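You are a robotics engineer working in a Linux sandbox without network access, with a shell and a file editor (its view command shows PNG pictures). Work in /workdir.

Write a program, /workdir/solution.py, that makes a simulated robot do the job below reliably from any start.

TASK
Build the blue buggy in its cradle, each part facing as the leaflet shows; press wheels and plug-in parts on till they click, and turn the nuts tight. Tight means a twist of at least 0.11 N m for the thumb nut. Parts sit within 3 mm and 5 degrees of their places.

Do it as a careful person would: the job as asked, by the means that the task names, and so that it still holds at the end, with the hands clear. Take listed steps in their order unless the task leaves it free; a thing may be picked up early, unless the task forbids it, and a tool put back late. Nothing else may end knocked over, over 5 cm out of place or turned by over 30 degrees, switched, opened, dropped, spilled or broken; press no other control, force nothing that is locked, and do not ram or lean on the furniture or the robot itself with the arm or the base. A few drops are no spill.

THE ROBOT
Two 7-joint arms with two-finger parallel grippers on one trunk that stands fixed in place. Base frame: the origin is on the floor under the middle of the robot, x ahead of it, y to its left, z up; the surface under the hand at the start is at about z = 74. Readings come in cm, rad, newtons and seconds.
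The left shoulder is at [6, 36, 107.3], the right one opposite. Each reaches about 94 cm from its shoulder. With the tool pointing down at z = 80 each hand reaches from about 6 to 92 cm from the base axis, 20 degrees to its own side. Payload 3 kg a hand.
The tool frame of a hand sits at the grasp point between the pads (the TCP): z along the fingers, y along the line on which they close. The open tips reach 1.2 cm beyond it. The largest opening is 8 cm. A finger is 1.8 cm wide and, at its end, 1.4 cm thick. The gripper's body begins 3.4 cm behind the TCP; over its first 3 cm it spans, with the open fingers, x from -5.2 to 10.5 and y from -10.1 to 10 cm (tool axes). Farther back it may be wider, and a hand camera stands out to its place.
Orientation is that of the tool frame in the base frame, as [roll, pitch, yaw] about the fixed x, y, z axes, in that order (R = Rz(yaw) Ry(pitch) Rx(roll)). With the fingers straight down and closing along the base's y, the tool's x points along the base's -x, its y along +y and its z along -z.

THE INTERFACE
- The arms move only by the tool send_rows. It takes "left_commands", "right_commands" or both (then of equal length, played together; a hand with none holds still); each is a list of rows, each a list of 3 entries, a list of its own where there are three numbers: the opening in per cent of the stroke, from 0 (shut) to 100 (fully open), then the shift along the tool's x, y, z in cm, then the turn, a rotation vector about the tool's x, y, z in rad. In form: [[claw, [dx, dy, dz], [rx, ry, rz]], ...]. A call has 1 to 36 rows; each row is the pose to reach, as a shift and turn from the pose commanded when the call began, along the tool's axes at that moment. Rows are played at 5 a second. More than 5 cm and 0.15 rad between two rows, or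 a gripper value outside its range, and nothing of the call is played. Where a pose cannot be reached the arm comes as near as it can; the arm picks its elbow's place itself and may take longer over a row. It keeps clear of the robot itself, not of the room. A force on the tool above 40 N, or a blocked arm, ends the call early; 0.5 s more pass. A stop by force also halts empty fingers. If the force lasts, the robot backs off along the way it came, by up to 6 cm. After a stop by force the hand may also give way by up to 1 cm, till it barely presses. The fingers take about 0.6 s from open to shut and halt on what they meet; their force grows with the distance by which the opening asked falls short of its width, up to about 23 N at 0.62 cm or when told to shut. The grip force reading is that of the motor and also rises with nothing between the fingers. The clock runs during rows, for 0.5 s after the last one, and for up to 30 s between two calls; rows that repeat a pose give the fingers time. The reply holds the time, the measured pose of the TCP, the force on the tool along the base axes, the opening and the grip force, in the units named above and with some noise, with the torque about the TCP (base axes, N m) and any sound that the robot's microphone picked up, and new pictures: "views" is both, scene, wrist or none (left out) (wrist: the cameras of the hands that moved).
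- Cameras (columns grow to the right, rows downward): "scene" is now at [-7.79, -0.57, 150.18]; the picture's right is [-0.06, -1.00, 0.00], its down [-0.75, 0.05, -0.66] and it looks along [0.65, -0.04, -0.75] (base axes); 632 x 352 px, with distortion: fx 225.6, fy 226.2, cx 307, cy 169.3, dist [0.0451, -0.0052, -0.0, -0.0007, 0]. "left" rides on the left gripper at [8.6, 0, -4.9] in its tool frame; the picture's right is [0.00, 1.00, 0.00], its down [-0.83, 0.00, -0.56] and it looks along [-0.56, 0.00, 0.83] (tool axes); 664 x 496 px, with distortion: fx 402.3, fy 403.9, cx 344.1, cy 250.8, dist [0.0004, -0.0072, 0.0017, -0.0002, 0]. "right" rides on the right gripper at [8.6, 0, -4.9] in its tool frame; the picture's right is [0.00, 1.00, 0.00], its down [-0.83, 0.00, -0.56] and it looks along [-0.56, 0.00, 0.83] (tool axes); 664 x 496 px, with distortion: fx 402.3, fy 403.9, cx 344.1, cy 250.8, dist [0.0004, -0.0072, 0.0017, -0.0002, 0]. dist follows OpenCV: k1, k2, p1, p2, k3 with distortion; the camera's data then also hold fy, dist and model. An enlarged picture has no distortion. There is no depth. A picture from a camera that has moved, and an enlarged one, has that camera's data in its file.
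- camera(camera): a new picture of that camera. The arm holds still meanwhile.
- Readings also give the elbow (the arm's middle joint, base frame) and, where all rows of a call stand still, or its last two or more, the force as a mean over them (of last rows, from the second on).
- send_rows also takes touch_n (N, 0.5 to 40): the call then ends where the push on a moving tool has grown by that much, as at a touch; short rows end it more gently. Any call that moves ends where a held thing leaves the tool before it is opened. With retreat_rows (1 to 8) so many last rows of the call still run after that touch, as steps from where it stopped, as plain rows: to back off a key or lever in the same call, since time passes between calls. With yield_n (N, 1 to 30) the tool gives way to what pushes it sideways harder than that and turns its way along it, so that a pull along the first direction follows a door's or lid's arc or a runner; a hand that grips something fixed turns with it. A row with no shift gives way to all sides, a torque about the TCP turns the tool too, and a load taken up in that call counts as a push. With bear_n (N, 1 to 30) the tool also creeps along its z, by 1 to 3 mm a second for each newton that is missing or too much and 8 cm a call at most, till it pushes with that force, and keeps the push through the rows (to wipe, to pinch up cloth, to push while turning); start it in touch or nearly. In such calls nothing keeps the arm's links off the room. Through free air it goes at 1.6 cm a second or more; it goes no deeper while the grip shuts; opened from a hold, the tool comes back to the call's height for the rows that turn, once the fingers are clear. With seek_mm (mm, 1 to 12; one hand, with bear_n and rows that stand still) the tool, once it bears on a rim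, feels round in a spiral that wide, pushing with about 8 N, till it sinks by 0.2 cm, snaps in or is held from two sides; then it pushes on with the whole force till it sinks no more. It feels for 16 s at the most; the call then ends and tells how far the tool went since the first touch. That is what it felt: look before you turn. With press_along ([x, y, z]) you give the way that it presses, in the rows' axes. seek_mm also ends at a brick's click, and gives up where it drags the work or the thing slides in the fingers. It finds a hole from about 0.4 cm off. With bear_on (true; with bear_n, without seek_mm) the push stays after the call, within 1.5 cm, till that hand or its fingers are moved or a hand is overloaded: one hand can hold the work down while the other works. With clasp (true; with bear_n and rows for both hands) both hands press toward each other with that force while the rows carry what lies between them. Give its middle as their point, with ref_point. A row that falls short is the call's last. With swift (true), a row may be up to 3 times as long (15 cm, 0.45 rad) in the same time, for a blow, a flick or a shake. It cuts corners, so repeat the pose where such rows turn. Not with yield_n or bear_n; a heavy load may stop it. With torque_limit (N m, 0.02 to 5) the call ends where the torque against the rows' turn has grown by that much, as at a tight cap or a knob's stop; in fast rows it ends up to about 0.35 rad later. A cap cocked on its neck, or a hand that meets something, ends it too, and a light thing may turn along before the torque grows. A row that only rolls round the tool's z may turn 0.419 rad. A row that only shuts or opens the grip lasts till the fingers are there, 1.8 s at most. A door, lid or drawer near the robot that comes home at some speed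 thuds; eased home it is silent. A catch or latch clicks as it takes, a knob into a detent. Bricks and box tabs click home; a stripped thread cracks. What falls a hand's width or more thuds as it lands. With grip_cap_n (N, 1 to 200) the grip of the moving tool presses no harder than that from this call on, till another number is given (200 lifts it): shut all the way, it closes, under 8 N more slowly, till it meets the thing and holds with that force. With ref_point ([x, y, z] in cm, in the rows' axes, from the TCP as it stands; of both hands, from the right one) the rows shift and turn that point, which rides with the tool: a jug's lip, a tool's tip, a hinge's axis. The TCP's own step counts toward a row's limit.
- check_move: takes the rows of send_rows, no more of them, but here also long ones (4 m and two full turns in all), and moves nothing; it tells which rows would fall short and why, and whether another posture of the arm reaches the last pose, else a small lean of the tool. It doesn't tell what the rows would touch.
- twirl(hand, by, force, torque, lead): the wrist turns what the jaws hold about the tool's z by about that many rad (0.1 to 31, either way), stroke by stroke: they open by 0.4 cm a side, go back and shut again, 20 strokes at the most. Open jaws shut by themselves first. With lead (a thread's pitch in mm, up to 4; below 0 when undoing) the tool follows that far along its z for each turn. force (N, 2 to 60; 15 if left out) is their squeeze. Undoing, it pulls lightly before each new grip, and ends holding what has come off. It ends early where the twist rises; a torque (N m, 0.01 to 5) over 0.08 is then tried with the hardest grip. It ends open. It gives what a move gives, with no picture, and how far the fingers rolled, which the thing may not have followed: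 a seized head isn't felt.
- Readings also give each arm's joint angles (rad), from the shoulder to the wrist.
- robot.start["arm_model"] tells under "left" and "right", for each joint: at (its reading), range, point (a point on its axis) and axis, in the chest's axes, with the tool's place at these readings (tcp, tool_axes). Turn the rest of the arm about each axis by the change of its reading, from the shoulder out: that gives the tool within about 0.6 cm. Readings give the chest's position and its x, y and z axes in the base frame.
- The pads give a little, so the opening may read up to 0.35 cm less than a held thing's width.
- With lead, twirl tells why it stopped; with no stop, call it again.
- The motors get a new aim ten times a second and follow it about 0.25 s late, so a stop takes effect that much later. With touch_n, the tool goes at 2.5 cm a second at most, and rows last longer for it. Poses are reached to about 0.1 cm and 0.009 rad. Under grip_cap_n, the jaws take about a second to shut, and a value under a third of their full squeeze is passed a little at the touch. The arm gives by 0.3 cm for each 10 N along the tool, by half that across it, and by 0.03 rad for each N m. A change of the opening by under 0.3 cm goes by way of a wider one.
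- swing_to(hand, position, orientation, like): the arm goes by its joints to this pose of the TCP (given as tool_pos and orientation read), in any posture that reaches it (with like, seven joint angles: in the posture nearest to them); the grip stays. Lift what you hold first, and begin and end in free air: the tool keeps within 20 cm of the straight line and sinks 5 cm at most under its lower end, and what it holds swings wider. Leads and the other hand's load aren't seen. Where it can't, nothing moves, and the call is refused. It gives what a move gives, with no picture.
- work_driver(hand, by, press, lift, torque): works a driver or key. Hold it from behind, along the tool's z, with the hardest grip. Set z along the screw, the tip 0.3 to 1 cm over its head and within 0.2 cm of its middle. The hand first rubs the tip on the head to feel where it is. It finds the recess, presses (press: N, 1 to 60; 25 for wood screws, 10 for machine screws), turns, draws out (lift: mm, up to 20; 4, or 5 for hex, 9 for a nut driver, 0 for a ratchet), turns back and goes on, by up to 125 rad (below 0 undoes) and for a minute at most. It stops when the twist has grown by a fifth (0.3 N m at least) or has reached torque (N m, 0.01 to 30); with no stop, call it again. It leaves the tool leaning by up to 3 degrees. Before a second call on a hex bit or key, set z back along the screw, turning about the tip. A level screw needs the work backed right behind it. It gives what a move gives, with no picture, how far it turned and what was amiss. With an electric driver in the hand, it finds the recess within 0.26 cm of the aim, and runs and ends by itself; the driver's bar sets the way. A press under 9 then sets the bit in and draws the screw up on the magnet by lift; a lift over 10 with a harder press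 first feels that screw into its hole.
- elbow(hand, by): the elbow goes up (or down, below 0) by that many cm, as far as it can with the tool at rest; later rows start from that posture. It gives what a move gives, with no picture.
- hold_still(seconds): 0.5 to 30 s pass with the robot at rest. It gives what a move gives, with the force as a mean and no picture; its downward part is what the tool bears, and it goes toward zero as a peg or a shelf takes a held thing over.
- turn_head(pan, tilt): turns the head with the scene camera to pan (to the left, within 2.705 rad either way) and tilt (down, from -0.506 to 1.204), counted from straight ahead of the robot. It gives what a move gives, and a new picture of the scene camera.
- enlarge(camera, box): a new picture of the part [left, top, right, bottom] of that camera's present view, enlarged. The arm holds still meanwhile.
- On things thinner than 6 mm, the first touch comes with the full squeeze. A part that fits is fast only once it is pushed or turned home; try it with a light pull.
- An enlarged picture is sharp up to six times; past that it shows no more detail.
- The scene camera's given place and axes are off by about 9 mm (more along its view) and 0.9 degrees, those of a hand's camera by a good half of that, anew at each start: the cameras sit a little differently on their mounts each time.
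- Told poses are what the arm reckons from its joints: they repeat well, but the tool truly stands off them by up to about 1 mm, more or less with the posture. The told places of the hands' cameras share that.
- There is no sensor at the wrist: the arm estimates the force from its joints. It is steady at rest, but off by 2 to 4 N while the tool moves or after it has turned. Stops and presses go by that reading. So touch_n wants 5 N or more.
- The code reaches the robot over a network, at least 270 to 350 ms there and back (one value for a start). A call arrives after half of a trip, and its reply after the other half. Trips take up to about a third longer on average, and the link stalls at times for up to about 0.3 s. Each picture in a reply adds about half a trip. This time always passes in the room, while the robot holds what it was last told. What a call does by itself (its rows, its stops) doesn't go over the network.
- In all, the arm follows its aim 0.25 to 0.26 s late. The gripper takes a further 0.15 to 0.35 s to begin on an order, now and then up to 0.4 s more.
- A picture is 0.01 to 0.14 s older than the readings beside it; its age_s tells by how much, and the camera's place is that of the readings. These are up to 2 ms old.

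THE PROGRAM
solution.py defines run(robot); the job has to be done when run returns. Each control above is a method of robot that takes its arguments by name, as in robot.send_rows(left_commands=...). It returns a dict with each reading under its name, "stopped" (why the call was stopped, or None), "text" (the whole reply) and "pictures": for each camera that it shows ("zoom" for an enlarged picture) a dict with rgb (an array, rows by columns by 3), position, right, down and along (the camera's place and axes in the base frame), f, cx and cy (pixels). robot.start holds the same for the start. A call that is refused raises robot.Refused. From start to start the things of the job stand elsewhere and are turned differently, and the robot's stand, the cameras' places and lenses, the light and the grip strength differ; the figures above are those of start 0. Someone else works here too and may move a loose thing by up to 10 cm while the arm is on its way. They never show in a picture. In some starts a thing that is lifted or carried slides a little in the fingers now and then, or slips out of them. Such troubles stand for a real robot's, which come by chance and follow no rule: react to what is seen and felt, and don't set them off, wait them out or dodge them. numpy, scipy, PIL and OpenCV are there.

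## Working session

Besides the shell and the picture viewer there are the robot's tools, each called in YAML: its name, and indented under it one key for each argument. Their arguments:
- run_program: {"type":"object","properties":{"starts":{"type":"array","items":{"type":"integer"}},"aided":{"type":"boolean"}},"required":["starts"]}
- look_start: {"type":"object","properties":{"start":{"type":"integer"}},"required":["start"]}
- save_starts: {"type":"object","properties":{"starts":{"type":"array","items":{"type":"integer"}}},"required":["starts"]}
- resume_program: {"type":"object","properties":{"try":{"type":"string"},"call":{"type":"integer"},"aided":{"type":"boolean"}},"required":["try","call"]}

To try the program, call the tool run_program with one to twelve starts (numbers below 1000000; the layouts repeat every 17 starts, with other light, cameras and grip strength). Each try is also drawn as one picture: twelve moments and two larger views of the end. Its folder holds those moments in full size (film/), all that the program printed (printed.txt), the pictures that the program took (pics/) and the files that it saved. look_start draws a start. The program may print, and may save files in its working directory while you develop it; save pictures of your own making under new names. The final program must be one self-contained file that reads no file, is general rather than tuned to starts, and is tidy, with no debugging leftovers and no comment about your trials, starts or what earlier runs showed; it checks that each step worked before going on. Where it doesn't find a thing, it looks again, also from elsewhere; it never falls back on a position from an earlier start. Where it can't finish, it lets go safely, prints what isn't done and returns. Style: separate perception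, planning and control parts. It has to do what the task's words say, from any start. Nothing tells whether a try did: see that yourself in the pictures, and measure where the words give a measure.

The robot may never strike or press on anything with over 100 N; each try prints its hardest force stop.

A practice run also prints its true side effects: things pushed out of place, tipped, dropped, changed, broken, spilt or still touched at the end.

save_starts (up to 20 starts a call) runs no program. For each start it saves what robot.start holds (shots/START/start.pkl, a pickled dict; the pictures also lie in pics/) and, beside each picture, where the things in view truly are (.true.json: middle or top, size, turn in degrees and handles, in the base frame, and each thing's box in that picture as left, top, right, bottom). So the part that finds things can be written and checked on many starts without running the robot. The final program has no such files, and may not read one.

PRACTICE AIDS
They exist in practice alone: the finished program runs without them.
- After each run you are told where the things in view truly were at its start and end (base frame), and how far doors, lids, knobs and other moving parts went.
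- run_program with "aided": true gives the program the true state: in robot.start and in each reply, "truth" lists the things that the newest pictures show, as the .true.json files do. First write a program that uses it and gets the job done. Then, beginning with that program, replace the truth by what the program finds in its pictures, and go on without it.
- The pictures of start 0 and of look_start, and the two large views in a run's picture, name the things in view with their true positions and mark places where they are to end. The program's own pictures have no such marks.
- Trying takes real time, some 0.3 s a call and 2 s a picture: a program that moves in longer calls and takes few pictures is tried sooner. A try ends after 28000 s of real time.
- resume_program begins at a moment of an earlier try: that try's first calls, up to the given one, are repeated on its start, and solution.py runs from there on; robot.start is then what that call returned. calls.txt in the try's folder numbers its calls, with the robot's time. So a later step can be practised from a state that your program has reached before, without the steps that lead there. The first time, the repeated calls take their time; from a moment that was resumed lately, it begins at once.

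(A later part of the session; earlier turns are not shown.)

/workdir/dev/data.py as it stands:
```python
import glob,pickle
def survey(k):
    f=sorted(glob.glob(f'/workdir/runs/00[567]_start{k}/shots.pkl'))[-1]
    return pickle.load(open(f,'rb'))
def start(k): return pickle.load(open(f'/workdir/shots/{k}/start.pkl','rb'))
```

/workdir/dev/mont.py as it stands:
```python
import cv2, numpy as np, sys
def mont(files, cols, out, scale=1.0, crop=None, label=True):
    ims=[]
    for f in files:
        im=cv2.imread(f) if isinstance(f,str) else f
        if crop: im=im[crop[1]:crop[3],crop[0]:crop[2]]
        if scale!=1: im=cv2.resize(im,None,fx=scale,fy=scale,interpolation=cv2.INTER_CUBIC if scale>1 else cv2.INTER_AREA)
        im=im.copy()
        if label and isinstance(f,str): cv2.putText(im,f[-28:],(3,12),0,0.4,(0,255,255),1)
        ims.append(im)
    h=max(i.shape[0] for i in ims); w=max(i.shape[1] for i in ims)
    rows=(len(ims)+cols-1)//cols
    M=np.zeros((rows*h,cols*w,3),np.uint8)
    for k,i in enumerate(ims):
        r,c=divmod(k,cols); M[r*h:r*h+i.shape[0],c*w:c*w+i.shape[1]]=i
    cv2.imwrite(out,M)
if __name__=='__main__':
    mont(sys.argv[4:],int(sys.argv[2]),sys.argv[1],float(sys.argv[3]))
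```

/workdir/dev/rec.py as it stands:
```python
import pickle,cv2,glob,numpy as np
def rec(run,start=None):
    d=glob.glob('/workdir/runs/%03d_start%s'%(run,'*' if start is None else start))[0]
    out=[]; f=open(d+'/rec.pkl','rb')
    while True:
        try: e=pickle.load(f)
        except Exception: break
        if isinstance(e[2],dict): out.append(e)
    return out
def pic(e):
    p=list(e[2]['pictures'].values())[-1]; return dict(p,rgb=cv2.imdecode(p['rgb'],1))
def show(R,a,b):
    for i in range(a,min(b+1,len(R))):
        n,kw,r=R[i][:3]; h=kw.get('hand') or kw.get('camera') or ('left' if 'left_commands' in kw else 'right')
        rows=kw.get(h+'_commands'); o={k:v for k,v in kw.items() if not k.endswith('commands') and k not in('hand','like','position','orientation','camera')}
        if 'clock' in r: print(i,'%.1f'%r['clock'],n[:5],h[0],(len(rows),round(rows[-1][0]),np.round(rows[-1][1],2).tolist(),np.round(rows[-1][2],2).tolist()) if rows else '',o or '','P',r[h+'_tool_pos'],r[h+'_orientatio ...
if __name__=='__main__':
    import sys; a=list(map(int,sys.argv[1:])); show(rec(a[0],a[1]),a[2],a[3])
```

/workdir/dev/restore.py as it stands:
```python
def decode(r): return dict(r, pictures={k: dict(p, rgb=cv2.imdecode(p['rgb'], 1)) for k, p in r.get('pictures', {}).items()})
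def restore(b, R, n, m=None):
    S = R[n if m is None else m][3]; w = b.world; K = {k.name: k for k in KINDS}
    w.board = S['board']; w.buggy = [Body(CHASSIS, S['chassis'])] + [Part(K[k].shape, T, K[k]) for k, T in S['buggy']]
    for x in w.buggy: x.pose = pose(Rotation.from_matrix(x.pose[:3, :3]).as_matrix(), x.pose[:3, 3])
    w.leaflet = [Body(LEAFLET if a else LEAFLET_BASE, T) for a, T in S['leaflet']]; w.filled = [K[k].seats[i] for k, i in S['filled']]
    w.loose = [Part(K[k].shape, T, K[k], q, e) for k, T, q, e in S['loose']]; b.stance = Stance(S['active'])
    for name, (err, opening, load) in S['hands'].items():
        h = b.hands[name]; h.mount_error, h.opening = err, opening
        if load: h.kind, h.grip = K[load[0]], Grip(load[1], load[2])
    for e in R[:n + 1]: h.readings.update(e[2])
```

```bash
cd /workdir; sed -n '/PLAN strip/,$p' runs/034_start124/log.txt | cut -c1-190; echo; grep -A14 "PLAN nut \[29.2" runs/034_start113/log.txt | cut -c1-190;  grep -B8 -A8 "strip slipped" runs/034_start113/log.txt | cut -c1-190
```

```text
453 1225s PLAN strip [64.5 34. 74.6] [0 0 46] q0.84 | l lean0 w5.6 c0.7 | l lean0 w5.6 c1.0 [0. -4.2] 2s
457 1236s confirm False strip [64.5 34. 74.6] [0 0 46] q0.84 [0. 0. 0.] [0. 0. 0.] q [0.32 0.37]
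457 1236s TROUBLE the strip does not lie as it did
465 1252s stock: missing [] chassis [42.84 5.95 78.38]
469 1260s examine strip [64.5 34. 74.6] [-3 0 46] q0.81 2 moved 0.07 0.05
469 1260s PLAN strip [28.3 19.8 76.5] [0 0 -32] q0.87 | r lean0 w5.6 c1.4 | r lean0 w5.6 c1.0 [0. -4.2] 3s
474 1274s confirm True strip [28.3 19.7 76.5] [0 0 -33] q0.87 [-0.01 -0.11 0. ] [0. -0. -0.1] q [1. 1.02]
476 1280s gap 5.52 25.8
479 1284s held [-0.04 -0.01 -0.03] [-0.1 0.5 0.1] q [1.05 1.11]
479 1284s buggy 0.76 [-0.1 -0.08 0.1 ] [-0.1 0.1 -0. ] True
481 1288s held [-0. 0. -0.02] [0. 0.4 0. ] q [1.09 1.12]
481 1288s buggy 0.80 [-0.09 -0.08 0.13] [-0.1 0.1 0. ] True
482 1294s send_rows None heard: snap F [1.1, 1.1, 6.3]
482 1294s push True [0.04 0.12 -0.12] [0.2 0.3 0.1] dF [0.5 2.2 5.2]
485 1298s buggy 0.78 [-0.09 -0.1 0.11] [-0.1 0.1 0.1] True
485 1298s seated strip [0.02 0.07 -0.1 ] [-1.5 -0.1 0.3] q1.07
486 1301s PLAN strip [64.5 34. 74.6] [-3 0 46] q0.81 | l lean25 w5.6 c1.7 | l lean23 w5.6 c1.6 [0. 4.2] 1s
490 1310s confirm False strip [64.4 34. 75.1] [25 -1 45] q0.81 [-0.32 0.28 0.49] [19.9 19. -0.1] q [0.46 0.61]
490 1310s TROUBLE the strip does not lie as it did
498 1328s stock: missing [] chassis [42.88 5.95 78.39]
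502 1336s examine strip [64.4 34. 74.7] [0 0 46] q0.79 2 moved 0.39 0.43
502 1336s PLAN strip [64.4 34. 74.7] [0 0 46] q0.79 | l lean0 w5.6 c2.7 | l lean0 w5.6 c1.0 [0. 4.2] 1s
505 1342s confirm True strip [64.4 34. 74.7] [0 0 46] q0.79 [-0.02 -0.02 0. ] [-0. -0. 0.6] q [0.46 0.47]
507 1348s gap 5.52 25.7
510 1352s held [-0.04 0.03 -0.08] [-0.2 0.5 0.1] q [0.99 1.01]
510 1352s buggy 0.74 [0.01 0.08 0.11] [-0.1 -0. 0.1] True
512 1356s held [0.07 0.03 -0. ] [-0.1 0.3 0.1] q [1.04 1.05]
512 1356s buggy 0.75 [0.02 0.08 0.14] [-0. 0. 0.1] True
513 1361s send_rows None heard: snap F [-1.7, 0.9, 8.1]
513 1361s push True [0.03 -0.03 -0.16] [-0. -0.3 0. ] dF [-1.4 2.2 8.2]
516 1365s buggy 0.74 [-0. 0.19 0.11] [-0. 0. -0.2] True
516 1365s seated strip [0. -0.03 -0.09] [0.3 0. 0. ] q1.08
518 1371s END real 2273s cpu 161s

273 759s PLAN nut [29.2 25.1 76.3] [0 0 68] q0.94 | l lean0 w2.0 c3.7 | l lean0 w2.0 c0.3 [-5.8 3.6] 1s
276 765s confirm True nut [29.3 25.1 76.3] [0 0 68] q0.94 err[-0.03 0.01 -0.12] [0.09 0.03 0.01] [0. -0. 0.] q [1.03 1.07]
278 771s gap 1.8 31.2
279 773s send_rows stopped in row 6 (left hand): the held thing left the tool F [-0.3, 0.3, -1.8]
279 773s TROUBLE the nut slipped in the fingers
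289 796s found nut [28.9 25.2 76.3] [0 0 -156] q0.99 err[-0.03 -0.04 -0.13]
289 796s stock: missing [] chassis [42.94 1.17 78.38]
289 796s PLAN nut [28.9 25.2 76.3] [0 0 -156] q0.99 | l lean0 w2.0 c3.7 | l lean0 w2.0 c0.3 [-5.8 3.6] 1s
291 804s TROUBLE the left arm has no free way
298 817s forgot driver [31.9 -3.6 76.9] [0 0 -91] q0.92 err[-2.37 6.44 -0.04]
298 817s stock: missing ['driver'] chassis [42.94 1.17 78.38]
304 831s examine nut [28.8 25.2 76.4] [0 0 -27] q1.08 err[-0.05 -0.04 -0.04] 2 moved 0.09 0.00
304 831s PLAN nut [28.8 25.2 76.4] [0 0 -27] q1.08 | r lean0 w2.0 c2.4 | r lean0 w2.0 c0.1 [-5.8 3.6] 1s
307 838s confirm True nut [28.9 25.2 76.4] [0 0 -27] q1.08 err[0.02 0.01 -0.03] [0.07 0.05 0.01] [-0. 0. 0.] q [1.02 1.02]
309 843s gap 1.84 31.0
468 1256s send_rows None heard: snap F [-2.5, 1.7, 7.8]
468 1256s push True [0.03 -0.04 -0.15] [0.4 0.1 -0. ] dF [-3.3 -0.8 14.7]
471 1260s buggy 0.77 [-0.01 0.2 0.12] [0. 0. -0.8] True
471 1260s seated strip [0. -0.01 -0.06] [1.6 -0. 0.2] q0.47
472 1263s PLAN strip [40.9 29.4 76.4] [0 0 79] q0.81 | l lean22 w5.6 c0.5 | l lean23 w5.6 c1.2 [0. 4.2] 1s
476 1268s confirm True strip [41. 29.4 76.5] [0 0 79] q0.81 [0.08 -0.03 0.01] [-0. -0.1 -0.1] q [0.88 0.89]
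478 1274s gap 5.52 31.3
479 1277s send_rows stopped in row 5 (left hand): the held thing left the tool F [2.7, -1.0, 0.0]
479 1277s TROUBLE the strip slipped in the fingers
487 1293s stock: missing [] chassis [42.93 1.16 78.42]
487 1293s PLAN strip [41.1 29.3 76.5] [0 0 79] q0.87 | l lean22 w5.6 c0.5 | l lean23 w5.6 c1.2 [0. 4.2] 1s
490 1301s confirm True strip [41.2 29.3 76.5] [0 0 79] q0.87 [0.08 0.01 0.01] [-0. -0.1 0.1] q [0.95 0.96]
492 1306s gap 5.52 30.3
495 1311s held [-0.2 0.03 0.06] [-0.1 2. -0. ] q [0.96 1.03]
495 1311s buggy 0.76 [-0. 0.08 0.1 ] [-0.1 0.1 -0.8] True
497 1315s held [0. 0.02 -0.03] [0. 0. -0.1] q [0.66 0.68]
497 1315s buggy 0.75 [-0. 0.12 0.11] [-0.1 0.1 -0.9] True
```

```bash
cd /workdir && cat src/e_planning.py
```

```text
@functools.cache
def hand_points(least, most):
    """Rows of a point on the hand and the room it needs, with the fingers sweeping between two gaps."""
    rows = [np.c_[PALM.skin, np.full(len(PALM.skin), 0.45)]]
    for z, side in itertools.product(np.linspace(1.2, -3.4, 12), SIDES):
        x, y = np.meshgrid(np.linspace(-0.9, 0.9, 6), np.linspace(least / 2, most / 2 + finger_thickness(z), 6))
        rim = (z > 1) | (np.abs(x) == x.max()) | (y == y.min()) | (y == y.max())
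        rows.append(np.c_[x[rim], side * y[rim], np.tile([z, 0.1], (rim.sum(), 1))])
    return np.vstack(rows)


def room(tool, points, bodies, limits=(-1, 4)):
    """The least distance from points on the hand to the bodies, in multiples of what they need, within limits."""
    least, needs, points = limits[1], points[:, 3], tool[:3, :3] @ points[:, :3].T + tool[:3, 3:]
    poses = np.array([body.pose for body in bodies])
    corners = poses[:, :3, :3] @ [body.shape.corners.T for body in bodies] + poses[:, :3, 3:]
    gaps = np.maximum(corners.min(2) - points.max(1), points.min(1) - corners.max(2)).max(1)
    for k in np.flatnonzero(gaps < least * needs.max()):
        shape, local = bodies[k].shape, poses[k, :3, :3].T @ (points - poses[k, :3, 3:])
        near = np.maximum(shape.low[:, None] - local, local - shape.high[:, None]).max(0) < least * needs
        if near.any():
            least = min(least, (shape.distance(local.T[near]) / needs[near]).min())
            if least < limits[0]:
                return limits[0]
    return least


@dataclass(eq=False)
class Grip:
    """A tool pose in a part's axes."""
    pose: np.ndarray
    width: float
    cost: float = 0.0


@functools.cache
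def grips(kind):
    """All the ways to hold a part, but for those that its symmetry gives."""
    found, part = [], [Body(kind.shape, np.eye(4))]
    for pinch, side in itertools.product(kind.pinches, SIDES if len(kind.twins) == 1 else [1]):
        closing, approach = side * pinch.axis, Y if pinch.axis[2] else -Z
        square = pose(np.c_[np.cross(closing, approach), closing, approach], pinch.centre)
        pads = [np.array(list(itertools.product(np.linspace(-0.75, 0.75, 11), [s * pinch.width / 2], np.linspace(-0.9, 1.05, 14))))
                for s in SIDES]
        for step in range(32):
            anchors = [(0, bite, pinch.bites[0] - bite) for bite in pinch.bites]
            anchors += [(0.55 * s, 0.33, 0.5) for s in SIDES if step % 8 in (2, 3, 4, 5, 6)]
            for aside, bite, cost in anchors:
                T = square @ turn(Y * step * np.pi / 16) @ shift((aside, 0, bite - 1.2))
                if (room(T, hand_points(pinch.width + 0.3, pinch.width + 0.7), part) >= 1
                        and all(np.sum(kind.shape.distance(apply(T, pad)) < 0.08) > 1 for pad in pads)):
                    found.append(Grip(T, pinch.width, pinch.cost + cost))
    return found


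def pinch_at(skin, x, tip):
    """The bounds in y between which pads at x, with their tips at that z, would hold these points firmly, or None."""
    inner, outer = (skin[(np.abs(skin[:, 0] - x) < 0.9 + margin) & (skin[:, 2] < tip + margin)] for margin in (-0.25, 0.15))
    bounds = outer[:, 1].min(), outer[:, 1].max()
    first, second = (inner[np.abs(inner[:, 1] - bound) < 0.04, ::2] for bound in bounds)
    askew = np.linalg.norm(first[:, None] - second, axis=2).min(initial=np.inf)
    return bounds if askew < 0.15 * np.ptp(bounds) and 0.6 < np.ptp(bounds) < 7 else None


def makeshift_grips(part):
    """Holds from above at any edge or corner of a part, good enough to lift it out of a tight place."""
    found, axes = [], np.concatenate((part.pose @ part.kind.twins)[:, :3, :3], 1).T
    axes = np.unique(np.r_[axes, -axes].round(3), axis=0)
    for closing, lean in itertools.product(unit(axes[np.abs(axes[:, 2]) < 0.3]), np.radians(range(-45, 50, 15))):
        approach = unit(closing[2] * closing - Z)
        frame = pose(np.c_[np.cross(closing, approach), closing, approach], part.middle) @ turn(lean * Y)
        skin = apply(inverse(frame), part.skin)
        for x, bite in itertools.product(np.linspace(skin[:, 0].min() - 0.3, skin[:, 0].max() + 0.3, 9), (1.4, 0.95, 0.6, 0.35)):
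            tip = skin[np.abs(skin[:, 0] - x) < 0.9, 2].min() + bite
            if bounds := pinch_at(skin, x, tip):
                tool = frame @ shift((x, np.mean(bounds), tip - 1.2))
                found.append(Grip(inverse(part.pose) @ tool, round(np.ptp(bounds), 1), 0.3 * abs(x) + 0.3 / bite))
    return found


@dataclass(eq=False)
class Stance:
    """A hand at a tool pose, the arm's posture there, and how far the fingers open. It is false if there is none."""
    hand: str = None
    tool: np.ndarray = None
    joints: np.ndarray = None
    cost: float = np.inf
    grip: Grip = None
    opening: float = 8.0

    def __bool__(self):
        return bool(np.isfinite(self.cost))


class Access:
    """The ways in which one hand can take or leave a part at any one of several poses."""

    TAKING, LEAVING = (1.4, 0.7), (0.9, 0.45)

    def __init__(self, planner, hand, poses, holds, obstacles, costs=0.0, part=None, seat=None, sideways=0 * Z):
        self.planner, self.hand, self.holds, self.obstacles, self.part, self.seat = planner, hand, holds, obstacles, part, seat
        self.plays, self.sideways = self.TAKING if part else self.LEAVING, sideways
        self.tools = np.asarray(poses)[None] @ np.array([grip.pose for grip in holds])[:, None]
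        lean = np.arccos(np.clip(-self.tools[..., 2, 2], -1, 1))
        level, low_camera = np.abs(self.tools[..., 2, 1]) < 0.65, np.maximum(0, -self.tools[..., 2, 0])
        self.costs = np.where((lean < 72 * DEG) & level, lean ** 2 + low_camera ** 2 + costs, np.inf)
        self.bounds = self.costs.min(1)
        self.joints, self.unsolved = np.zeros((*self.costs.shape, 7)), np.isfinite(self.costs)
        self.best = functools.cache(self.choose)

    def solve(self, index):
        """Works out the arm's postures for one of the grips, and for its neighbours in the same go."""
        rows, columns = np.nonzero(self.unsolved)
        batch = np.argsort(np.abs(rows - index))[:120]
        batch = rows[batch], columns[batch]
        self.joints[batch], strain = self.planner.postures(self.hand, self.tools[batch])
        lifts = self.planner.linkages[self.hand].descend(shift(6 * Z) @ self.tools[batch], self.joints[batch], quick=True)[1]
        self.costs[batch] += strain + np.where(lifts, 0, 1.5 if self.part else np.inf)
        self.unsolved[batch] = False

    def choose(self, index):
        """The best stance for one of the grips."""
        if self.unsolved[index].any():
            self.solve(index)
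        grip, tools, costs, best = self.holds[index], self.tools[index], self.costs[index], Stance()
        for k in np.argsort(costs):
            for rank, play in enumerate(self.plays):
                if costs[k] + 0.4 * rank < best.cost - 0.05:
                    opening = min(8, grip.width + play)
                    free = self.free_way(tools[k], hand_points(grip.width + 0.1, opening))
                    cost = costs[k] + 0.4 * rank + 0.12 * (4 - free) ** 2
                    if free > 1 and cost < best.cost and self.planner.eased(self.hand, above(tools[k], 7), self.joints[index, k]):
                        best = Stance(self.hand, tools[k], self.joints[index, k], cost, grip, opening)
        return best

    def free_way(self, tool, points):
        """The least room that the hand has at a pose and on its way out and up from there."""
        free, out = 4, shift(self.sideways) @ tool
        for T in [tool] + [above(out, height) for height in (0, 2, 5) if height or self.sideways.any()]:
            if free > 1:
                free = room(T, points, self.obstacles, (1, free))
        return free


def above(tool, distance):
    """The pose that far up from a tool pose, going square to the line on which the fingers close."""
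    return shift(distance * unit(Z - tool[2, 1] * tool[:3, 1])) @ tool


@dataclass
class Move:
    """A part's way from where it lies to a seat, or to a free spot if there is no seat."""
    part: Part = None
    take: Stance = None
    leave: Stance = None
    seat: np.ndarray = None
    cost: float = np.inf
    give: Stance = None
    receive: Stance = None

    def __bool__(self):
        return self.part is not None


class Planner:
    """Chooses grips, postures, viewpoints and routes."""

    # The straight stretch over which two hands come together and part again.
    RUN_UP = 11.0
    # A move that costs less than this is taken without a search for other kinds of move.
    EASY = 6.0

    def __init__(self, start, world):
        self.linkages = {hand: Linkage(start, hand) for hand in HANDS}
        self.world, self.tried, self.rests = world, [], {}
        self.rests = {hand: self.resting(hand) for hand in HANDS}

    def obstacles(self, without=None):
        return [Body(SURROUNDS, self.world.board)] + self.world.bodies(without)

    def limb_room(self, hand, joints):
        """For rows of joint angles, how far the middle of the arm stays from tall things."""
        limbs = self.linkages[hand].limbs(joints)
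        tall = [Body(TRUNK, np.eye(4)), Body(SURROUNDS, self.world.board), *self.world.leaflet]
        tall += [Body(HAND_BOUNDS, rest.tool) for rest in self.rests.values() if rest.hand != hand]
        return np.min([body.distance(limbs.reshape(-1, 3)).reshape(limbs.shape[:2]) for body in tall], (0, 2))

    def postures(self, hand, tools):
        """Joint angles for tool poses, with costs that grow near walls and near poses that were tried before."""
        joints, costs = self.linkages[hand].solve(tools)
        free = self.limb_room(hand, joints)
        costs += np.where(free < 8, np.inf, 0.2 * np.maximum(0, 12 - free))
        costs += 0.03 * np.maximum(0, -HANDS[hand] * tools[:, 1, 3] - 8)
        repeats = sum(np.exp(-np.sum(((tools - tried.tool) * [2, 2, 2, 0.4]) ** 2, (-2, -1)))
                      for tried in self.tried if tried.hand == hand)
        return joints, costs + np.where(repeats > 2.6, np.inf, 2 * repeats)

    def takings(self, parts, makeshift=False):
        holds = [makeshift_grips(part) if makeshift else grips(part.kind) for part in parts]
        return [Access(self, hand, part.pose @ part.kind.twins[:1 if makeshift else None], some, self.obstacles(part), part=part)
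                for part, some in zip(parts, holds) if some for hand in HANDS]

    def hold_on(self, part):
        """The easiest stance in which a hand holds a part where it is."""
        stances = [take.best(k) for take in self.takings([part]) for k in np.argsort(take.bounds)[:40]]
        return min(stances, key=lambda stance: stance.cost + stance.grip.cost if stance else np.inf)

    def seating(self, hand, kind, seat, without):
        access = Access(self, hand, self.world.chassis @ seat @ kind.twins, grips(kind), self.obstacles(without),
                        seat=seat, sideways=self.world.outward(kind, seat) * [1.5, 1.5, 0])
        if kind.joint == 'screws':
            askew = [grip.pose[2, 2] > -np.cos(8 * DEG) for grip in grips(kind)]
            access.costs[askew] = access.bounds[askew] = np.inf
        return access

    def setting_down(self, hand, kind, holds=None, without=None, turned=np.eye(4), side=None, lift=0):
        """Access to the freest spot on one side of the board, for a part that is to stand there, upright or turned."""
        spot, poses, costs = self.world.free_spot(kind.shape.radius, side or HANDS[hand], without) + lift * Z, [], []
        tilts = [0 * X] + [22.5 * DEG * axis for axis in (X, -X, Y, -Y) if kind.squat]
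        others = [body for body in self.world.buggy + self.world.loose if body is not without]
        for tilt, spin in itertools.product(tilts, spins(12)):
            T = spin @ turn(tilt) @ turned @ shift(-kind.shape.middle)
            poses.append(shift(spot - Z * apply(T, kind.shape.skin)[:, 2].min()) @ T)
            crowding = 2 - room(poses[-1], np.insert(kind.shape.skin, 3, 0.3, 1), others, (-1, 2))
            costs.append(2 * np.linalg.norm(tilt) + crowding ** 2)
        return Access(self, hand, poses, holds or grips(kind), self.obstacles(without), costs)

    def way_down(self, hand, load, grip):
        """A stance in which a hand gets rid of its load: upright if it can, and from as low as it can."""
        hanging = replace(load, pose=pose((OVER @ inverse(grip.pose))[:3, :3]))
        turns = np.eye(4), lying(hanging), lying(load), hanging.pose
        for lift, turned in itertools.product((0, 0.5, 1.2, 2.5), turns):
            stances = (self.setting_down(hand, load.kind, [grip], None, turned, side, lift).best(0) for side in SIDES)
            if stance := cheapest(stances):
                return stance
        return Stance()

    def carry(self, takes, leaves, active=None):
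        """The best move in which one hand takes a part and leaves it."""
        queue, best = [], Move()
        for take, leave in itertools.product(takes, leaves):
            if take.hand == leave.hand:
                extras = np.array([grip.cost + 0.15 * (take.hand != active) for grip in take.holds])
                bounds = take.bounds + leave.bounds + extras
                queue += [(bounds[k], extras[k], k, take, leave) for k in np.flatnonzero(np.isfinite(bounds))]
        for bound, extra, k, take, leave in sorted(queue, key=lambda entry: entry[0]):
            if bound > 0.7 * best.cost - 0.2:
                break
            cost = extra + leave.best(k).cost
            if cost + take.bounds[k] < best.cost and cost + take.best(k).cost < best.cost:
                best = Move(take.part, take.best(k), leave.best(k), leave.seat, cost + take.best(k).cost)
        return best

    def to_free_spot(self, takes, side=None, upright=False):
        return cheapest([Move()] + [
            self.carry([take], [self.setting_down(take.hand, take.part.kind, take.holds, take.part,
                                                  np.eye(4) if upright else lying(take.part), side)]) for take in takes])

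    def out_of_the_way(self, parts):
        """A move that brings one of these parts to a free spot, by whatever grip."""
        move = self.to_free_spot(self.takings(parts))
        return move if move.cost < self.EASY + 2 else cheapest([move, self.to_free_spot(self.takings(parts, makeshift=True))])

    def from_hand_to_hand(self, takes, leaves):
        """A move in which one hand takes a part and the other leaves it."""
        for take, leave in itertools.product(takes, leaves):
            if take.hand == leave.hand:
                continue
            firsts = [stance for stance in map(take.best, range(len(take.holds))) if stance.cost < 4]
            seconds = [stance for stance in map(leave.best, range(len(leave.holds) * bool(firsts))) if stance.cost < 4]
            twins = take.part.kind.twins
            pairs = [(a.cost + a.grip.cost + b.cost + b.grip.cost + 4 * facing[2, 2], a, b, facing)
                     for a, b in itertools.product(firsts, seconds)
                     for facing in inverse(a.grip.pose) @ twins[::max(1, len(twins) // 8)] @ b.grip.pose if facing[2, 2] < 0.05]
            for cost, a, b, facing in sorted(pairs, key=lambda pair: pair[0])[:8000]:
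                giving = [Body(fingers(a.grip.width), np.eye(4)), Body(fingers(a.grip.width + 1), np.eye(4)), Body(PALM, np.eye(4))]
                points = hand_points(b.grip.width, b.grip.width + 1.2)
                if all(room(facing @ shift(-back * Z), points, giving, (1.5, 2)) > 1.5 for back in (0, 2, 5)):
                    give, receive = self.meeting(a, b, facing)
                    if give:
                        return Move(take.part, a, b, leave.seat, cost, give, receive)
        return Move()

    def meeting(self, take, leave, facing):
        """Stances in mid air at which the taker stands to the giver as facing says."""
        side, giver, taker = HANDS[take.hand], self.linkages[take.hand], self.linkages[leave.hand]
        place = shift((min(48, self.world.board[0, 3] + 3), 0, TABLE_HEIGHT + 31))
        tools = np.concatenate([place @ turn(-side * heading * Z) @ turn((np.pi / 2 + dip) * Y) @ spins(16)
                                for heading in np.radians([25, 50, 70, 90]) for dip in np.radians([4, 22, 45])])
        (first, a), (second, b) = self.postures(take.hand, tools), self.postures(leave.hand, tools @ facing)
        back = shift(-self.RUN_UP * Z)
        parting = giver.descend(tools @ back, first, quick=True)[1] & taker.descend(tools @ facing @ back, second, quick=True)[1]
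        limbs = giver.limbs(first)[:, None] - taker.limbs(second)[:, :, None]
        costs = (a + b + np.where(parting, 0, np.inf) + 0.3 * np.maximum(0, 22 - np.linalg.norm(limbs, axis=-1).min((1, 2)))
                 + 5 * np.maximum(0, (tools @ facing)[:, :3, 2] * [-1, -side, 1]).sum(1)
                 + tools[:, 2, 1] ** 4 + (tools @ facing)[:, 2, 1] ** 4)
        k = costs.argmin()
        return (Stance(take.hand, tools[k], first[k], costs[k], take.grip, take.grip.width + 1),
                Stance(leave.hand, tools[k] @ facing, second[k], costs[k], leave.grip, min(8, leave.grip.width + 1.2)))

    def stopover(self, part, side, leaves):
        """What it would cost to stand a part on one side of the board, and to seat it from there."""
        kind = part.kind
        there = Part(kind.shape, shift(self.world.free_spot(kind.shape.radius, side) - Z * kind.shape.low[2]), kind)
        crowding = self.setting_down(None, kind, without=part, side=side).bounds.min()
        return self.carry(self.takings([there]), leaves).cost + crowding + 0.03 * np.linalg.norm(part.middle - there.middle)

    def onward(self, parts, seats, active=None):
        """The simplest move that brings one of these like parts to one of the seats, or nearer to that."""
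        kind, takes = parts[0].kind, self.takings(parts)
        leaves = [self.seating(hand, kind, seat, parts[0] if len(parts) == 1 else None) for seat in seats for hand in HANDS]
        direct = self.carry(takes, leaves, active)
        if direct.cost < self.EASY:
            return direct
        costs = {side: self.stopover(parts[0], side, leaves) for side in SIDES}
        side = min(costs, key=costs.get)
        if costs[side] >= direct.cost - 2:
            return direct
        best = cheapest([direct, self.to_free_spot(takes, side, upright=True)])
        if best.cost > self.EASY:
            best = cheapest([best, self.from_hand_to_hand(takes, leaves + [self.setting_down(hand, kind) for hand in HANDS])])
        if best.cost > self.EASY and (shifted := self.to_free_spot(takes, side)):
            shifted.cost += 3 if apart(shifted.take.tool, shifted.leave.tool)[0] > 8 else 10
            best = cheapest([best, shifted])
        return best

    def clearing(self, parts, seats):
        """A move that takes away a loose part which keeps the hands from these parts or from their seats."""
        bare = copy.copy(self)
        bare.world = copy.copy(self.world)
        bare.world.loose = []
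        move = bare.onward(parts[:1], seats)
        stances = [stance for stance in (move.take, move.leave) if stance]
        return self.out_of_the_way([part for part in self.world.loose if part is not move.part and any(
            room(stance.tool, hand_points(stance.grip.width, stance.opening), [part]) < 2 for stance in stances)])

    def next_move(self, parts, seats, active=None):
        """What to do next for one kind of part. What is in the way or about to fall comes first."""
        kind = parts[0].kind
        urgent = self.world.perched() + self.world.hindrances(kind, seats)
        parts = [part for part in parts if part in urgent][:1] or parts
        return (self.out_of_the_way([part for part in urgent if part.kind is not kind])
                or self.onward(parts, seats, active) or self.clearing(parts, seats) or self.out_of_the_way(parts))

    def viewpoint(self, hand, target, heading, elevation, distance, leeway=1.0):
        """A stance from which the hand's camera looks at a point about as asked, and sees it."""
        tools, costs = [], []
        for aside, up, back in itertools.product(np.arange(-6, 6) * 30 * DEG, (0, 12 * DEG, -10 * DEG), (0, 6)):
            aim = turn((heading + aside) * Z) @ turn((np.pi / 2 + elevation + up) * Y) @ turn(np.pi / 2 * Z)
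            tools.append(shift(target) @ aim @ shift(-(distance + back) * Z) @ inverse(CAMERA_MOUNT))
            costs.append((aside / leeway) ** 2 + 2 * abs(up) + back / 15)
        tools = np.array(tools)
        joints, strain = self.postures(hand, tools)
        others = [body for body in self.world.bodies() if body.distance(target[None])[0] > 0.4]
        sight = unit((tools @ CAMERA_MOUNT)[:, :3, 3] - target)
        costs = strain + costs + 2 * (first_hits(others, target, sight)[0] < distance)
        for k in np.argsort(costs)[:np.isfinite(costs).sum()]:
            if room(tools[k], hand_points(8, 8) + [0, 0, 0, 2.5], self.obstacles()) >= 1:
                return Stance(hand, tools[k], joints[k], costs[k])
        return Stance()

    def resting(self, hand):
        """A stance out of the other arm's way."""
        tools = np.array([shift((31, y * HANDS[hand], TABLE_HEIGHT + 44)) @ turn(np.pi * Y) for y in (47, 43, 39, 35, 31)])
        joints, costs = self.postures(hand, tools)
        free = Body(SURROUNDS, self.world.board).distance(tools[:, :3, 3])
        k = np.argmin(costs + 0.3 * np.arange(len(tools)) + np.maximum(0, 17 - free))
        return Stance(hand, tools[k], joints[k], costs[k])

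    def aloft(self, tool, points):
        """The tool pose, raised if need be till these points on the hand are well over the parts and the buggy."""
        points = apply(tool, points[:, :3])
        top = max(body.corners[:, 2].max() for body in self.world.buggy + self.world.loose)
        over_buggy = np.abs(points[:, :2] - self.world.chassis[:2, 3]).max(1) < 11
        return shift(Z * np.max(np.where(over_buggy, top + 2.5, self.world.board[2, 3] + 3.3) - points[:, 2], initial=0)) @ tool

    def eased(self, hand, tool, joints):
        """A stance at a tool pose, near the given posture. It leans away from the shoulder if the folded arm needs that."""
        linkage = self.linkages[hand]
        axis = unit(np.cross(Z, tool[:3, 3] - linkage.points[0]))
        tools = stirred(tool, 0 * Z, np.outer(np.radians(range(0, 40, 6)), np.r_[0, 0, 0, axis]))
        joints, reached = linkage.descend(tools, np.tile(joints, (len(tools), 1)), quick=True)
        k = reached.argmax()
        return Stance(hand, tools[k], joints[k], 0 if reached[k] else np.inf)

    def swings(self, hand, start, goal, points, obstacles):
        """Postures along the direct swing to a goal, or None if these points on the hand or the arm would not pass."""
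        path = np.linspace(start, goal, 5 + 2 * int(np.abs(goal - start) @ [4, 4, 3, 3, 2, 2, 1.5]))
        tools, limb_room = self.linkages[hand].forward(path)[0], self.limb_room(hand, path)
        if limb_room.min() < min(7, limb_room[0] - 0.5, limb_room[-1] - 0.5):
            return None
        wide = points + [0, 0, 0, 1.7]
        least = min(1, *(room(tool, wide, obstacles) - 0.15 for tool in tools[[0, -1]]))
        if any(room(tool, wide, obstacles, (-1, 1)) < least for tool in tools[1:-1]):
            return None

        def legs(first, last):
            tips = tools[first:last + 1, :3, 3]
            line = np.linspace(tips[0], tips[-1], len(tips))
            if np.abs(tips - line).max() < 12 and tips[:, 2].min() > line[:, 2].min() - 3.5:
                return [path[last]]
            return legs(first, (first + last) // 2) + legs((first + last) // 2, last)

        return legs(0, len(path) - 1)

    def route(self, hand, start, goal, points, others):
        """Postures by which an arm swings to a goal, by way of higher or nearer poses if need be, or None."""
        linkage, obstacles = self.linkages[hand], self.obstacles() + others
        if direct := self.swings(hand, start, goal, points, obstacles):
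            return direct
        guesses = np.linspace(start, goal, 3)[[1, 0, 2]]
        ends = linkage.forward(guesses)[0]
        ends[0, :3, 3] = ends[1:, :3, 3].mean(0)
        hub = np.array([38, 15 * HANDS[hand], TABLE_HEIGHT + 32])
        detours = [shift(offset) @ tool for tool in ends
                   for offset in (6 * Z, (-12, 0, 4), (-8, 8, 4), (-8, -8, 4), *np.outer((0.3, 0.6, 1), hub - tool[:3, 3]))]
        vias, reached = linkage.descend(np.array(detours), np.repeat(guesses, len(detours) // 3, 0))
        lifted = linkage.descend(shift(15 * Z) @ ends[1:2], start[None], quick=True)[0]
        unvisited, routes = dict(enumerate([*vias[reached], *lifted])), [[start]]
        for route in routes:
            for key, via in list(unvisited.items()):
                if there := self.swings(hand, route[-1], via, points, obstacles):
                    if onward := self.swings(hand, unvisited.pop(key), goal, points, obstacles):
                        return route[1:] + there + onward
                    routes.append(route + there)
        return None


def cheapest(options):
    return min(options, key=lambda option: option.cost)


def lying(part):
    """The turn of a part as it would lie flat, the same way up as now."""
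    twin = max(part.kind.twins, key=lambda twin: np.abs((part.pose @ twin)[2, :3]).max())
    return pose(levelled(part.shape, part.pose @ twin)[:3, :3]) @ twin.T
```

```bash
cd /workdir && cat src/cc_world.py; cat dev/lib.py
```

```text
def find_chassis(view):
    """The rough pose of the chassis in a picture of the whole table."""
    ahead = shift((50, 0, TABLE_HEIGHT - TABLE_LEVEL))
    view.expect([Body(TABLE, ahead), Body(BOARD, ahead)])
    view.expect([Body(TABLE, ahead)])
    board = search_level(BOARD, ahead, [view], (18, 22, 0.2))
    view.expect([Body(TABLE, board), Body(BOARD, board)])
    return search_level(CHASSIS, shift(board[:3, 3]), [view], (5, 5, 0.05))


def nearest_twin(kind, T, other):
    """Among the poses that are the same as T for this kind of part, the one nearest to another."""
    twins = T @ kind.twins
    twin = twins[np.einsum('nij,ij->n', twins[:, :3, :3], other[:3, :3]).argmax()]
    if len(twins) < len(ROUND):
        return twin
    return nudged(other, np.r_[twin[:3, 3] - other[:3, 3], aligning(other[:3, 2], twin[:3, 2])])


def mismatch(kind, a, b):
    """The distance and the angle between two poses of a part, whatever its symmetry."""
    middle = shift(kind.shape.middle)
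    return apart(nearest_twin(kind, a, b) @ middle, b @ middle)


class World:
    """What the robot knows: the board with its cradle, the leaflet, the buggy so far and the loose parts."""

    POOR, FAIR, GOOD = 0.35, 0.55, 0.8

    def __init__(self, chassis):
        self.board = chassis
        self.buggy = [Body(CHASSIS, chassis)]
        self.filled = []
        self.leaflet = [Body(LEAFLET, chassis @ shift((18, 12 * s, TABLE_LEVEL)) @ LEAFLET_LEAN) for s in SIDES]
        self.loose = []

    @property
    def chassis(self):
        return self.buggy[0].pose

    def fixtures(self):
        return [Body(shape, self.board) for shape in (TABLE, BOARD, CRADLE, PEGS)] + self.leaflet

    def bodies(self, without=None):
        return [body for body in self.fixtures() + self.buggy + self.loose if body is not without]

    def parts(self, kind):
        return [part for part in self.loose if part.kind is kind]

    def open_seats(self, kind):
        return [seat for seat in kind.seats if not any(seat is other for other in self.filled)]

    def fill(self, kind, seat):
        self.filled.append(seat)
        self.buggy.append(Part(kind.shape, self.chassis @ seat, kind))

    def outward(self, kind, seat):
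        return self.chassis[:3, :3] @ kind.outward(seat)

    def hindrances(self, kind, seats):
        """The loose parts that lie on the buggy, or where a part of this kind has to pass to reach these seats."""
        way = [Body(kind.shape, shift(out * self.outward(kind, seat)) @ self.chassis @ seat)
               for seat in seats for out in (0, kind.travel + 0.7)]
        return [part for part in self.loose if max(overlap(part, body) for body in self.buggy + way) > -0.4]

    def perched(self):
        """The loose parts that lean on the front of the board, from where they might slide off the table."""
        return [part for part in self.loose if not part.level and apply(inverse(self.board), part.middle)[0] < BOARD.low[0]]

    def free_spot(self, radius, side, without=None):
        """A point on one side of the board, clear of the wheels' way, where a part of that radius has most room."""
        local = [(x, y * side, BOARD_LEVEL) for x in np.linspace(radius - 14, 13 - radius, 12)
                 for y in np.linspace(12, 32 - radius, 12) if y > min(18 + radius, 22) or abs(x + 3) > 3 + radius]
        spots = apply(self.board, local)
        free = np.min([body.distance(spots + Z) + (body.shape is PEGS) for body in self.bodies(without)[2:]]
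                      + [radius + (body.distance(spots + 5 * Z) - 4) / 2 for body in self.buggy + self.leaflet[:1]], 0)
        return spots[np.argmax(np.minimum(free, radius + 4) - 0.08 * np.hypot(spots[:, 0] - 45, spots[:, 1]))]

    def find_board(self, views):
        jig = [Body(BOARD, self.board), Body(CRADLE, self.board)]
        fit_edges(jig, views, self.buggy + self.loose, 0.5, (0.3, 0.3, 0.03, 1e-3, 1e-3, 0.02))
        self.board = jig[0].pose

    def find_leaflet(self, views):
        for view in views:
            view.expect([Body(TABLE, shift(-4 * Z) @ self.board), Body(BOARD, self.board), *self.buggy])
        behind = self.board @ shift((24, 0, TABLE_LEVEL)) @ LEAFLET_LEAN
        sheet = Body(LEAFLET, search_level(LEAFLET_FOOT, behind, views, (8, 25, 0.25)))
        fit_edges([sheet], views, self.buggy, 2.5, (2, 2, 0.02, 1e-3, 1e-3, 0.1))
        self.leaflet = [sheet, Body(LEAFLET_BASE, sheet.pose @ inverse(LEAFLET_LEAN))]

    def prepare(self, views, without=None):
        """Tells the views what is known, and gives the known bodies and their relief."""
        known = self.bodies(without)
        for view in views:
            view.expect(known)
        return Relief(known, self.board[:3, 3]), known

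    def missing(self, kind):
        return len(self.open_seats(kind)) - len(self.parts(kind))

    def take_stock(self, views):
        """Looks in the views for all parts that are not accounted for, the large kinds first."""
        for kind in sorted(KINDS, key=lambda kind: -appearance(kind.shape)[2].mean()):
            tried, parts = [], []
            for least in self.GOOD, 0.7, self.FAIR:
                if self.missing(kind):
                    relief, known = self.prepare(views)
                    spots = [spot for spot in relief.spots(kind, views)
                             if all(np.linalg.norm(spot - other) > 1 for other in tried)][:self.missing(kind) + 2]
                    tried += spots
                    parts += [recognise(kind, spot, views, relief, known) for spot in spots]
                for part in sorted(parts, key=lambda part: -part.quality):
                    if self.missing(kind) and part.quality > least and all(overlap(part, body) < 0.4 for body in self.bodies()):
                        self.loose.append(part)
                        parts.remove(part)

    def forget_absent(self, views):
        """Drops the loose parts at whose places the views show something else."""
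        for view in views:
            view.expect(self.fixtures() + self.buggy)
        for part in list(self.loose):
            seeing = [view for view in views if view.shows(part.middle)]
            if len(seeing) > 1 and judge(replace(part), seeing, self.bodies(part), slack=(0.1, 0.03)).quality < self.POOR:
                self.loose.remove(part)

    def examine(self, part, views):
        """Finds a loose part anew in close views, and drops it if it is not there."""
        if not views:
            return
        relief, known = self.prepare(views, part)
        found = max(recognise(part.kind, part.middle, views, relief, known),
                    judge_lying(part.kind, part.pose, views, relief, known), key=lambda part: part.quality)
        part.pose, part.quality, part.examined = found.pose, found.quality, True
        if part.quality < self.FAIR:
            self.loose.remove(part)

    def confirm(self, part, view):
        """Refines a loose part's pose by a view from just over it, and tells whether it lies as was thought."""
        relief, known = self.prepare([view], part)
        slack = LEVEL_SLACK if part.level else (0.15, 0.04)
        same = judge(replace(part), [view], known, reach=0.3, slack=slack)
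        rival = recognise(part.kind, part.middle, [view], relief, known)
        distance, angle = mismatch(part.kind, rival.pose, same.pose)
        if rival.quality > same.quality + 0.03 and (distance > 0.6 or angle > 0.4):
            part.pose = rival.pose
            return False
        if rival.quality > same.quality + 0.1 and rival.level and part.level:
            same = rival
        if same.quality < self.POOR:
            return False
        part.pose = nearest_twin(part.kind, same.pose, part.pose)
        return True

    def follow_buggy(self, views, others=()):
        """Refits the buggy, which has play in its cradle and may drag the board along.

        It gives False if the views have a fair sight of its place, and it is not there.
        """
        others = [Body(CRADLE, self.board), *self.loose, *others]
        level = shift(Z * (self.board[2, 3] - self.chassis[2, 3])) @ levelled(CHASSIS, self.chassis)

        def placed(T):
            return [Body(body.shape, T @ inverse(self.chassis) @ body.pose) for body in self.buggy]

        def fitted(T):
            bodies = placed(T)
            fit = fit_edges(bodies, views, others, 0.25, (0.15, 0.15, 0.06, 0.002, 0.002, 0.02))
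            return fit.agreement - max(0, abs(bodies[0].pose[2, 3] - level[2, 3]) - 0.15), bodies

        poses, bodies = stirred(level, 0 * Z, level_steps((1.3, 1.3, 0.05))), placed(level)
        scores, in_sight = -0.03 * np.linalg.norm(poses[:, :2, 3] - level[:2, 3], axis=1), 0
        for view in views:
            edges = np.vstack([np.hstack(outline(body, view, [b for b in bodies + others if b is not body])) for body in bodies])
            in_sight += len(edges)
            if len(edges):
                local = np.c_[apply(inverse(level), edges[:, :3]), edges[:, 3:] @ level[:3, :3]]
                scores += Sketch(view, edges[:, :3].mean(0), 14).score(CHASSIS, poses, local[::2])
        firm, pushed = fitted(level), fitted(poses[scores.argmax()])
        hidden = in_sight < 150
        agreement, bodies = pushed if pushed[0] > firm[0] + 0.04 and not hidden else firm
        if agreement > self.POOR:
            for body, found in zip(self.buggy, bodies):
                body.pose = found.pose
            offset = step_between(self.board, self.chassis) * [1, 1, 0, 0, 0, 1]
            play = np.repeat([0.35, 0.05], 3)
            self.board = nudged(self.board, offset - np.clip(offset, -play, play))
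        return agreement > self.POOR or hidden

    def find_held(self, part, tool, view):
        """The part as it sits in the fingers, between whose pads it may have slid or turned."""
        view.expect(self.bodies())
        axes = tool[:3, :3]
        firm = judge(replace(part), [view], [], reach=0.25, slack=(0.08, 0.1, 0.08, 0.015, 0.015, 0.015), axes=axes)
        poses = stirred(part.pose, part.shape.middle, np.array(
            [np.r_[axes @ (x, 0, z), axes @ (0, angle, 0)]
             for x, z, angle in itertools.product(np.linspace(-1.5, 1.5, 11), np.linspace(-0.9, 1.2, 8), np.linspace(-0.9, 0.9, 13))]))
        rate = rating(part.shape, part.middle, [view])
        slid = [judge(replace(part, pose=T), [view], [], reach=0.3, slack=(0.4, 0.1, 0.4, 0.03, 0.2, 0.03), axes=axes)
                for T in (part.pose, *poses[np.argsort(-rate(poses))[:3]])]
        found = max(firm, *slid, key=lambda found: found.quality - (found is not firm) * (
            0.04 + np.dot(mismatch(part.kind, found.pose, part.pose), (0.07, 0.25))))
        return replace(found, pose=nearest_twin(part.kind, found.pose, part.pose))

    def find_seated(self, kind, seat, views):
        """The part that has just been put on a seat."""
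        known = self.prepare(views)[1]
        home, proud = (judge(Part(kind.shape, self.chassis @ shift(out * kind.outward(seat)) @ seat, kind), views, known,
                             reach=0.35, slack=(0.2, 0.05)) for out in (0, 0.45))
        return proud if proud.quality > home.quality + 0.03 else home
import sys,pickle,time,os,glob
os.environ['OMP_NUM_THREADS']=os.environ['OPENBLAS_NUM_THREADS']='1'
sys.path.insert(0,'/workdir/dev')
for f in sorted(glob.glob('/workdir/src/*.py')): exec(compile(open(f).read(),f,'exec'))
from mont import mont
from data import survey as survey_data, start as start_data
np.set_printoptions(suppress=True,precision=2,linewidth=200); cv2.setNumThreads(1)
K={k.name:k for k in KINDS}
def rpy(T): return Rotation.from_matrix(T[:3,:3]).as_euler('xyz',degrees=True).round(1)
def mkview(p,err=np.eye(4)): return View(p,err,[Body(fingers(round(p['gap'],1)),p['tool'])] if 'tool' in p else [])
def draw(v,bodies,others=(),scale=1,crop=None,gamma=0.7,size=None):
    im=(255*(v.rgb[:,:,::-1]/255.)**gamma).astype(np.uint8); off=np.zeros(2)
    if size:
        c=v.project(bodies[0].middle); r=v.focal/v.local(bodies[0].middle)[2]*(bodies[0].shape.radius+(crop or 0.5)); scale=size/2/r; off=c-r
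        im=cv2.warpAffine(im,np.array([[scale,0,-off[0]*scale],[0,scale,-off[1]*scale]]),(size,size),flags=cv2.INTER_CUBIC)
    else: im=cv2.warpAffine(im,np.array([[scale,0,0],[0,scale,0.]]),(int(im.shape[1]*scale),int(im.shape[0]*scale)),flags=cv2.INTER_CUBIC)
    for b in bodies:
        for p in (v.project(outline(b,v,[o for o in [*bodies,*others] if o is not b])[0])-off)*scale: cv2.circle(im,tuple((p*16).round().astype(int)),10,(255,0,255),-1,cv2.LINE_AA,4)
    return np.ascontiguousarray(im[::-1,::-1])
def paint_stats(pairs):
    "pairs: (view, bodies)"
    D={}
    for v,bodies in pairs:
        v.tints=None; v.expect(bodies)
        g=np.stack(np.meshgrid(np.arange(0,v.size[0],2),np.arange(0,v.size[1],2)),-1); rays=unit(np.insert((g-v.centre)/v.focal,2,1,-1))@v.pose[:3,:3].T
        d,p=first_hits(bodies,v.eye,rays.reshape(-1,3)); p[first_hits(v.hand,v.eye,rays.reshape(-1,3))[0]<d]=-1; p=p.reshape(g.shape[:2])
        for i,n in enumerate(PAINT_NAMES):
            m=cv2.erode(np.uint8(p==i),None)>0; t=v.tints[::2,::2][m]
            if len(t): D.setdefault(n,[]).append(t[np.random.randint(len(t),size=min(len(t),150))])
    for n in D:
        t=np.array([k[i] for k,i in zip(TINT_TICKS,np.unravel_index(np.concatenate(D[n]),[len(k) for k in TINT_TICKS]))]).T; t+=(np.random.rand(*t.shape)-.5)*[.1,.02,.02]
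        m=np.median(t,0); h=unit(m[1:]+0.01); q=lambda x:np.percentile(x,[3,16,50,84,97]).round(3)
        print(f'{n:7s}',len(t),'L',q(t[:,0]),'ab %.3f %.3f'%tuple(m[1:]),'rad',q((t[:,1:]-m[1:])@h)*100,'tan',q((t[:,1:]-m[1:])@[h[1],-h[0]])*100)
NAMES={'drive motor':'motor','buggy battery':'battery','deck spacer':'spacer','upper deck':'deck','drive wheel':'wheel','thumb nut':'nut','computer board':'computer','driver board':'driver','range finder':'sensor','light bar':'strip'}
def truths(shots):
    T={}
    for p in shots:
        for t in p.get('read',{}).get('truth',[]): T[(t['name'],tuple(np.round(t['centre'],0)))]=t
    return [dict(t,kind=NAMES[t['name']]) for t in T.values()]
def versus(part,T):
    c=[t for t in T if t['kind']==part.kind.name]; tilt=np.arccos(np.clip(part.pose[2,2],-1,1))/DEG
    s='%-8s %s tilt %3.0f yaw %4.0f q %.2f (%.2f %.2f)'%(part.kind.name,part.middle.round(1),tilt,rpy(part.pose)[2],part.quality,*getattr(part,'why',(0,0)))
    if not c: return s,0,0
    t=min(c,key=lambda t:np.linalg.norm(t['centre']-part.middle)); d=np.linalg.norm(t['centre']-part.middle); tt=t.get('tilt',0)
    z=part.skin[:,2]; dz=np.abs([z.min(),z.max()]-np.array(t['foot_top_z'])).max() if 'foot_top_z' in t else 0
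    return s+' | d %.2f dz %.2f tilt %s'%(d,dz,tt),d,dz
from rec import rec,pic,show
exec(open('/workdir/dev/restore.py').read())
class Fake:
    class Refused(Exception): pass
    def __init__(s,R): s.start=decode(R[0][2])
def state(R,n):
    "the Builder as it was when call n had just returned"
    global find_chassis
    f=find_chassis; find_chassis=lambda v:R[1][3]['chassis']; b=Builder(Fake(R)); find_chassis=f
    restore(b,R,n); return b
def view(b,R,n):
    h=b.hands[R[n][1]['camera']]; return View(pic(R[n]),h.mount_error,[state(R,n).hands[h.name].bodies()[0]])
def truth(R,n,name): return [(np.round(t['centre'],1).tolist(),t.get('yaw'),t.get('tilt')) for t in R[n][2].get('truth',[]) if NAMES.get(t['name'])==name]
```

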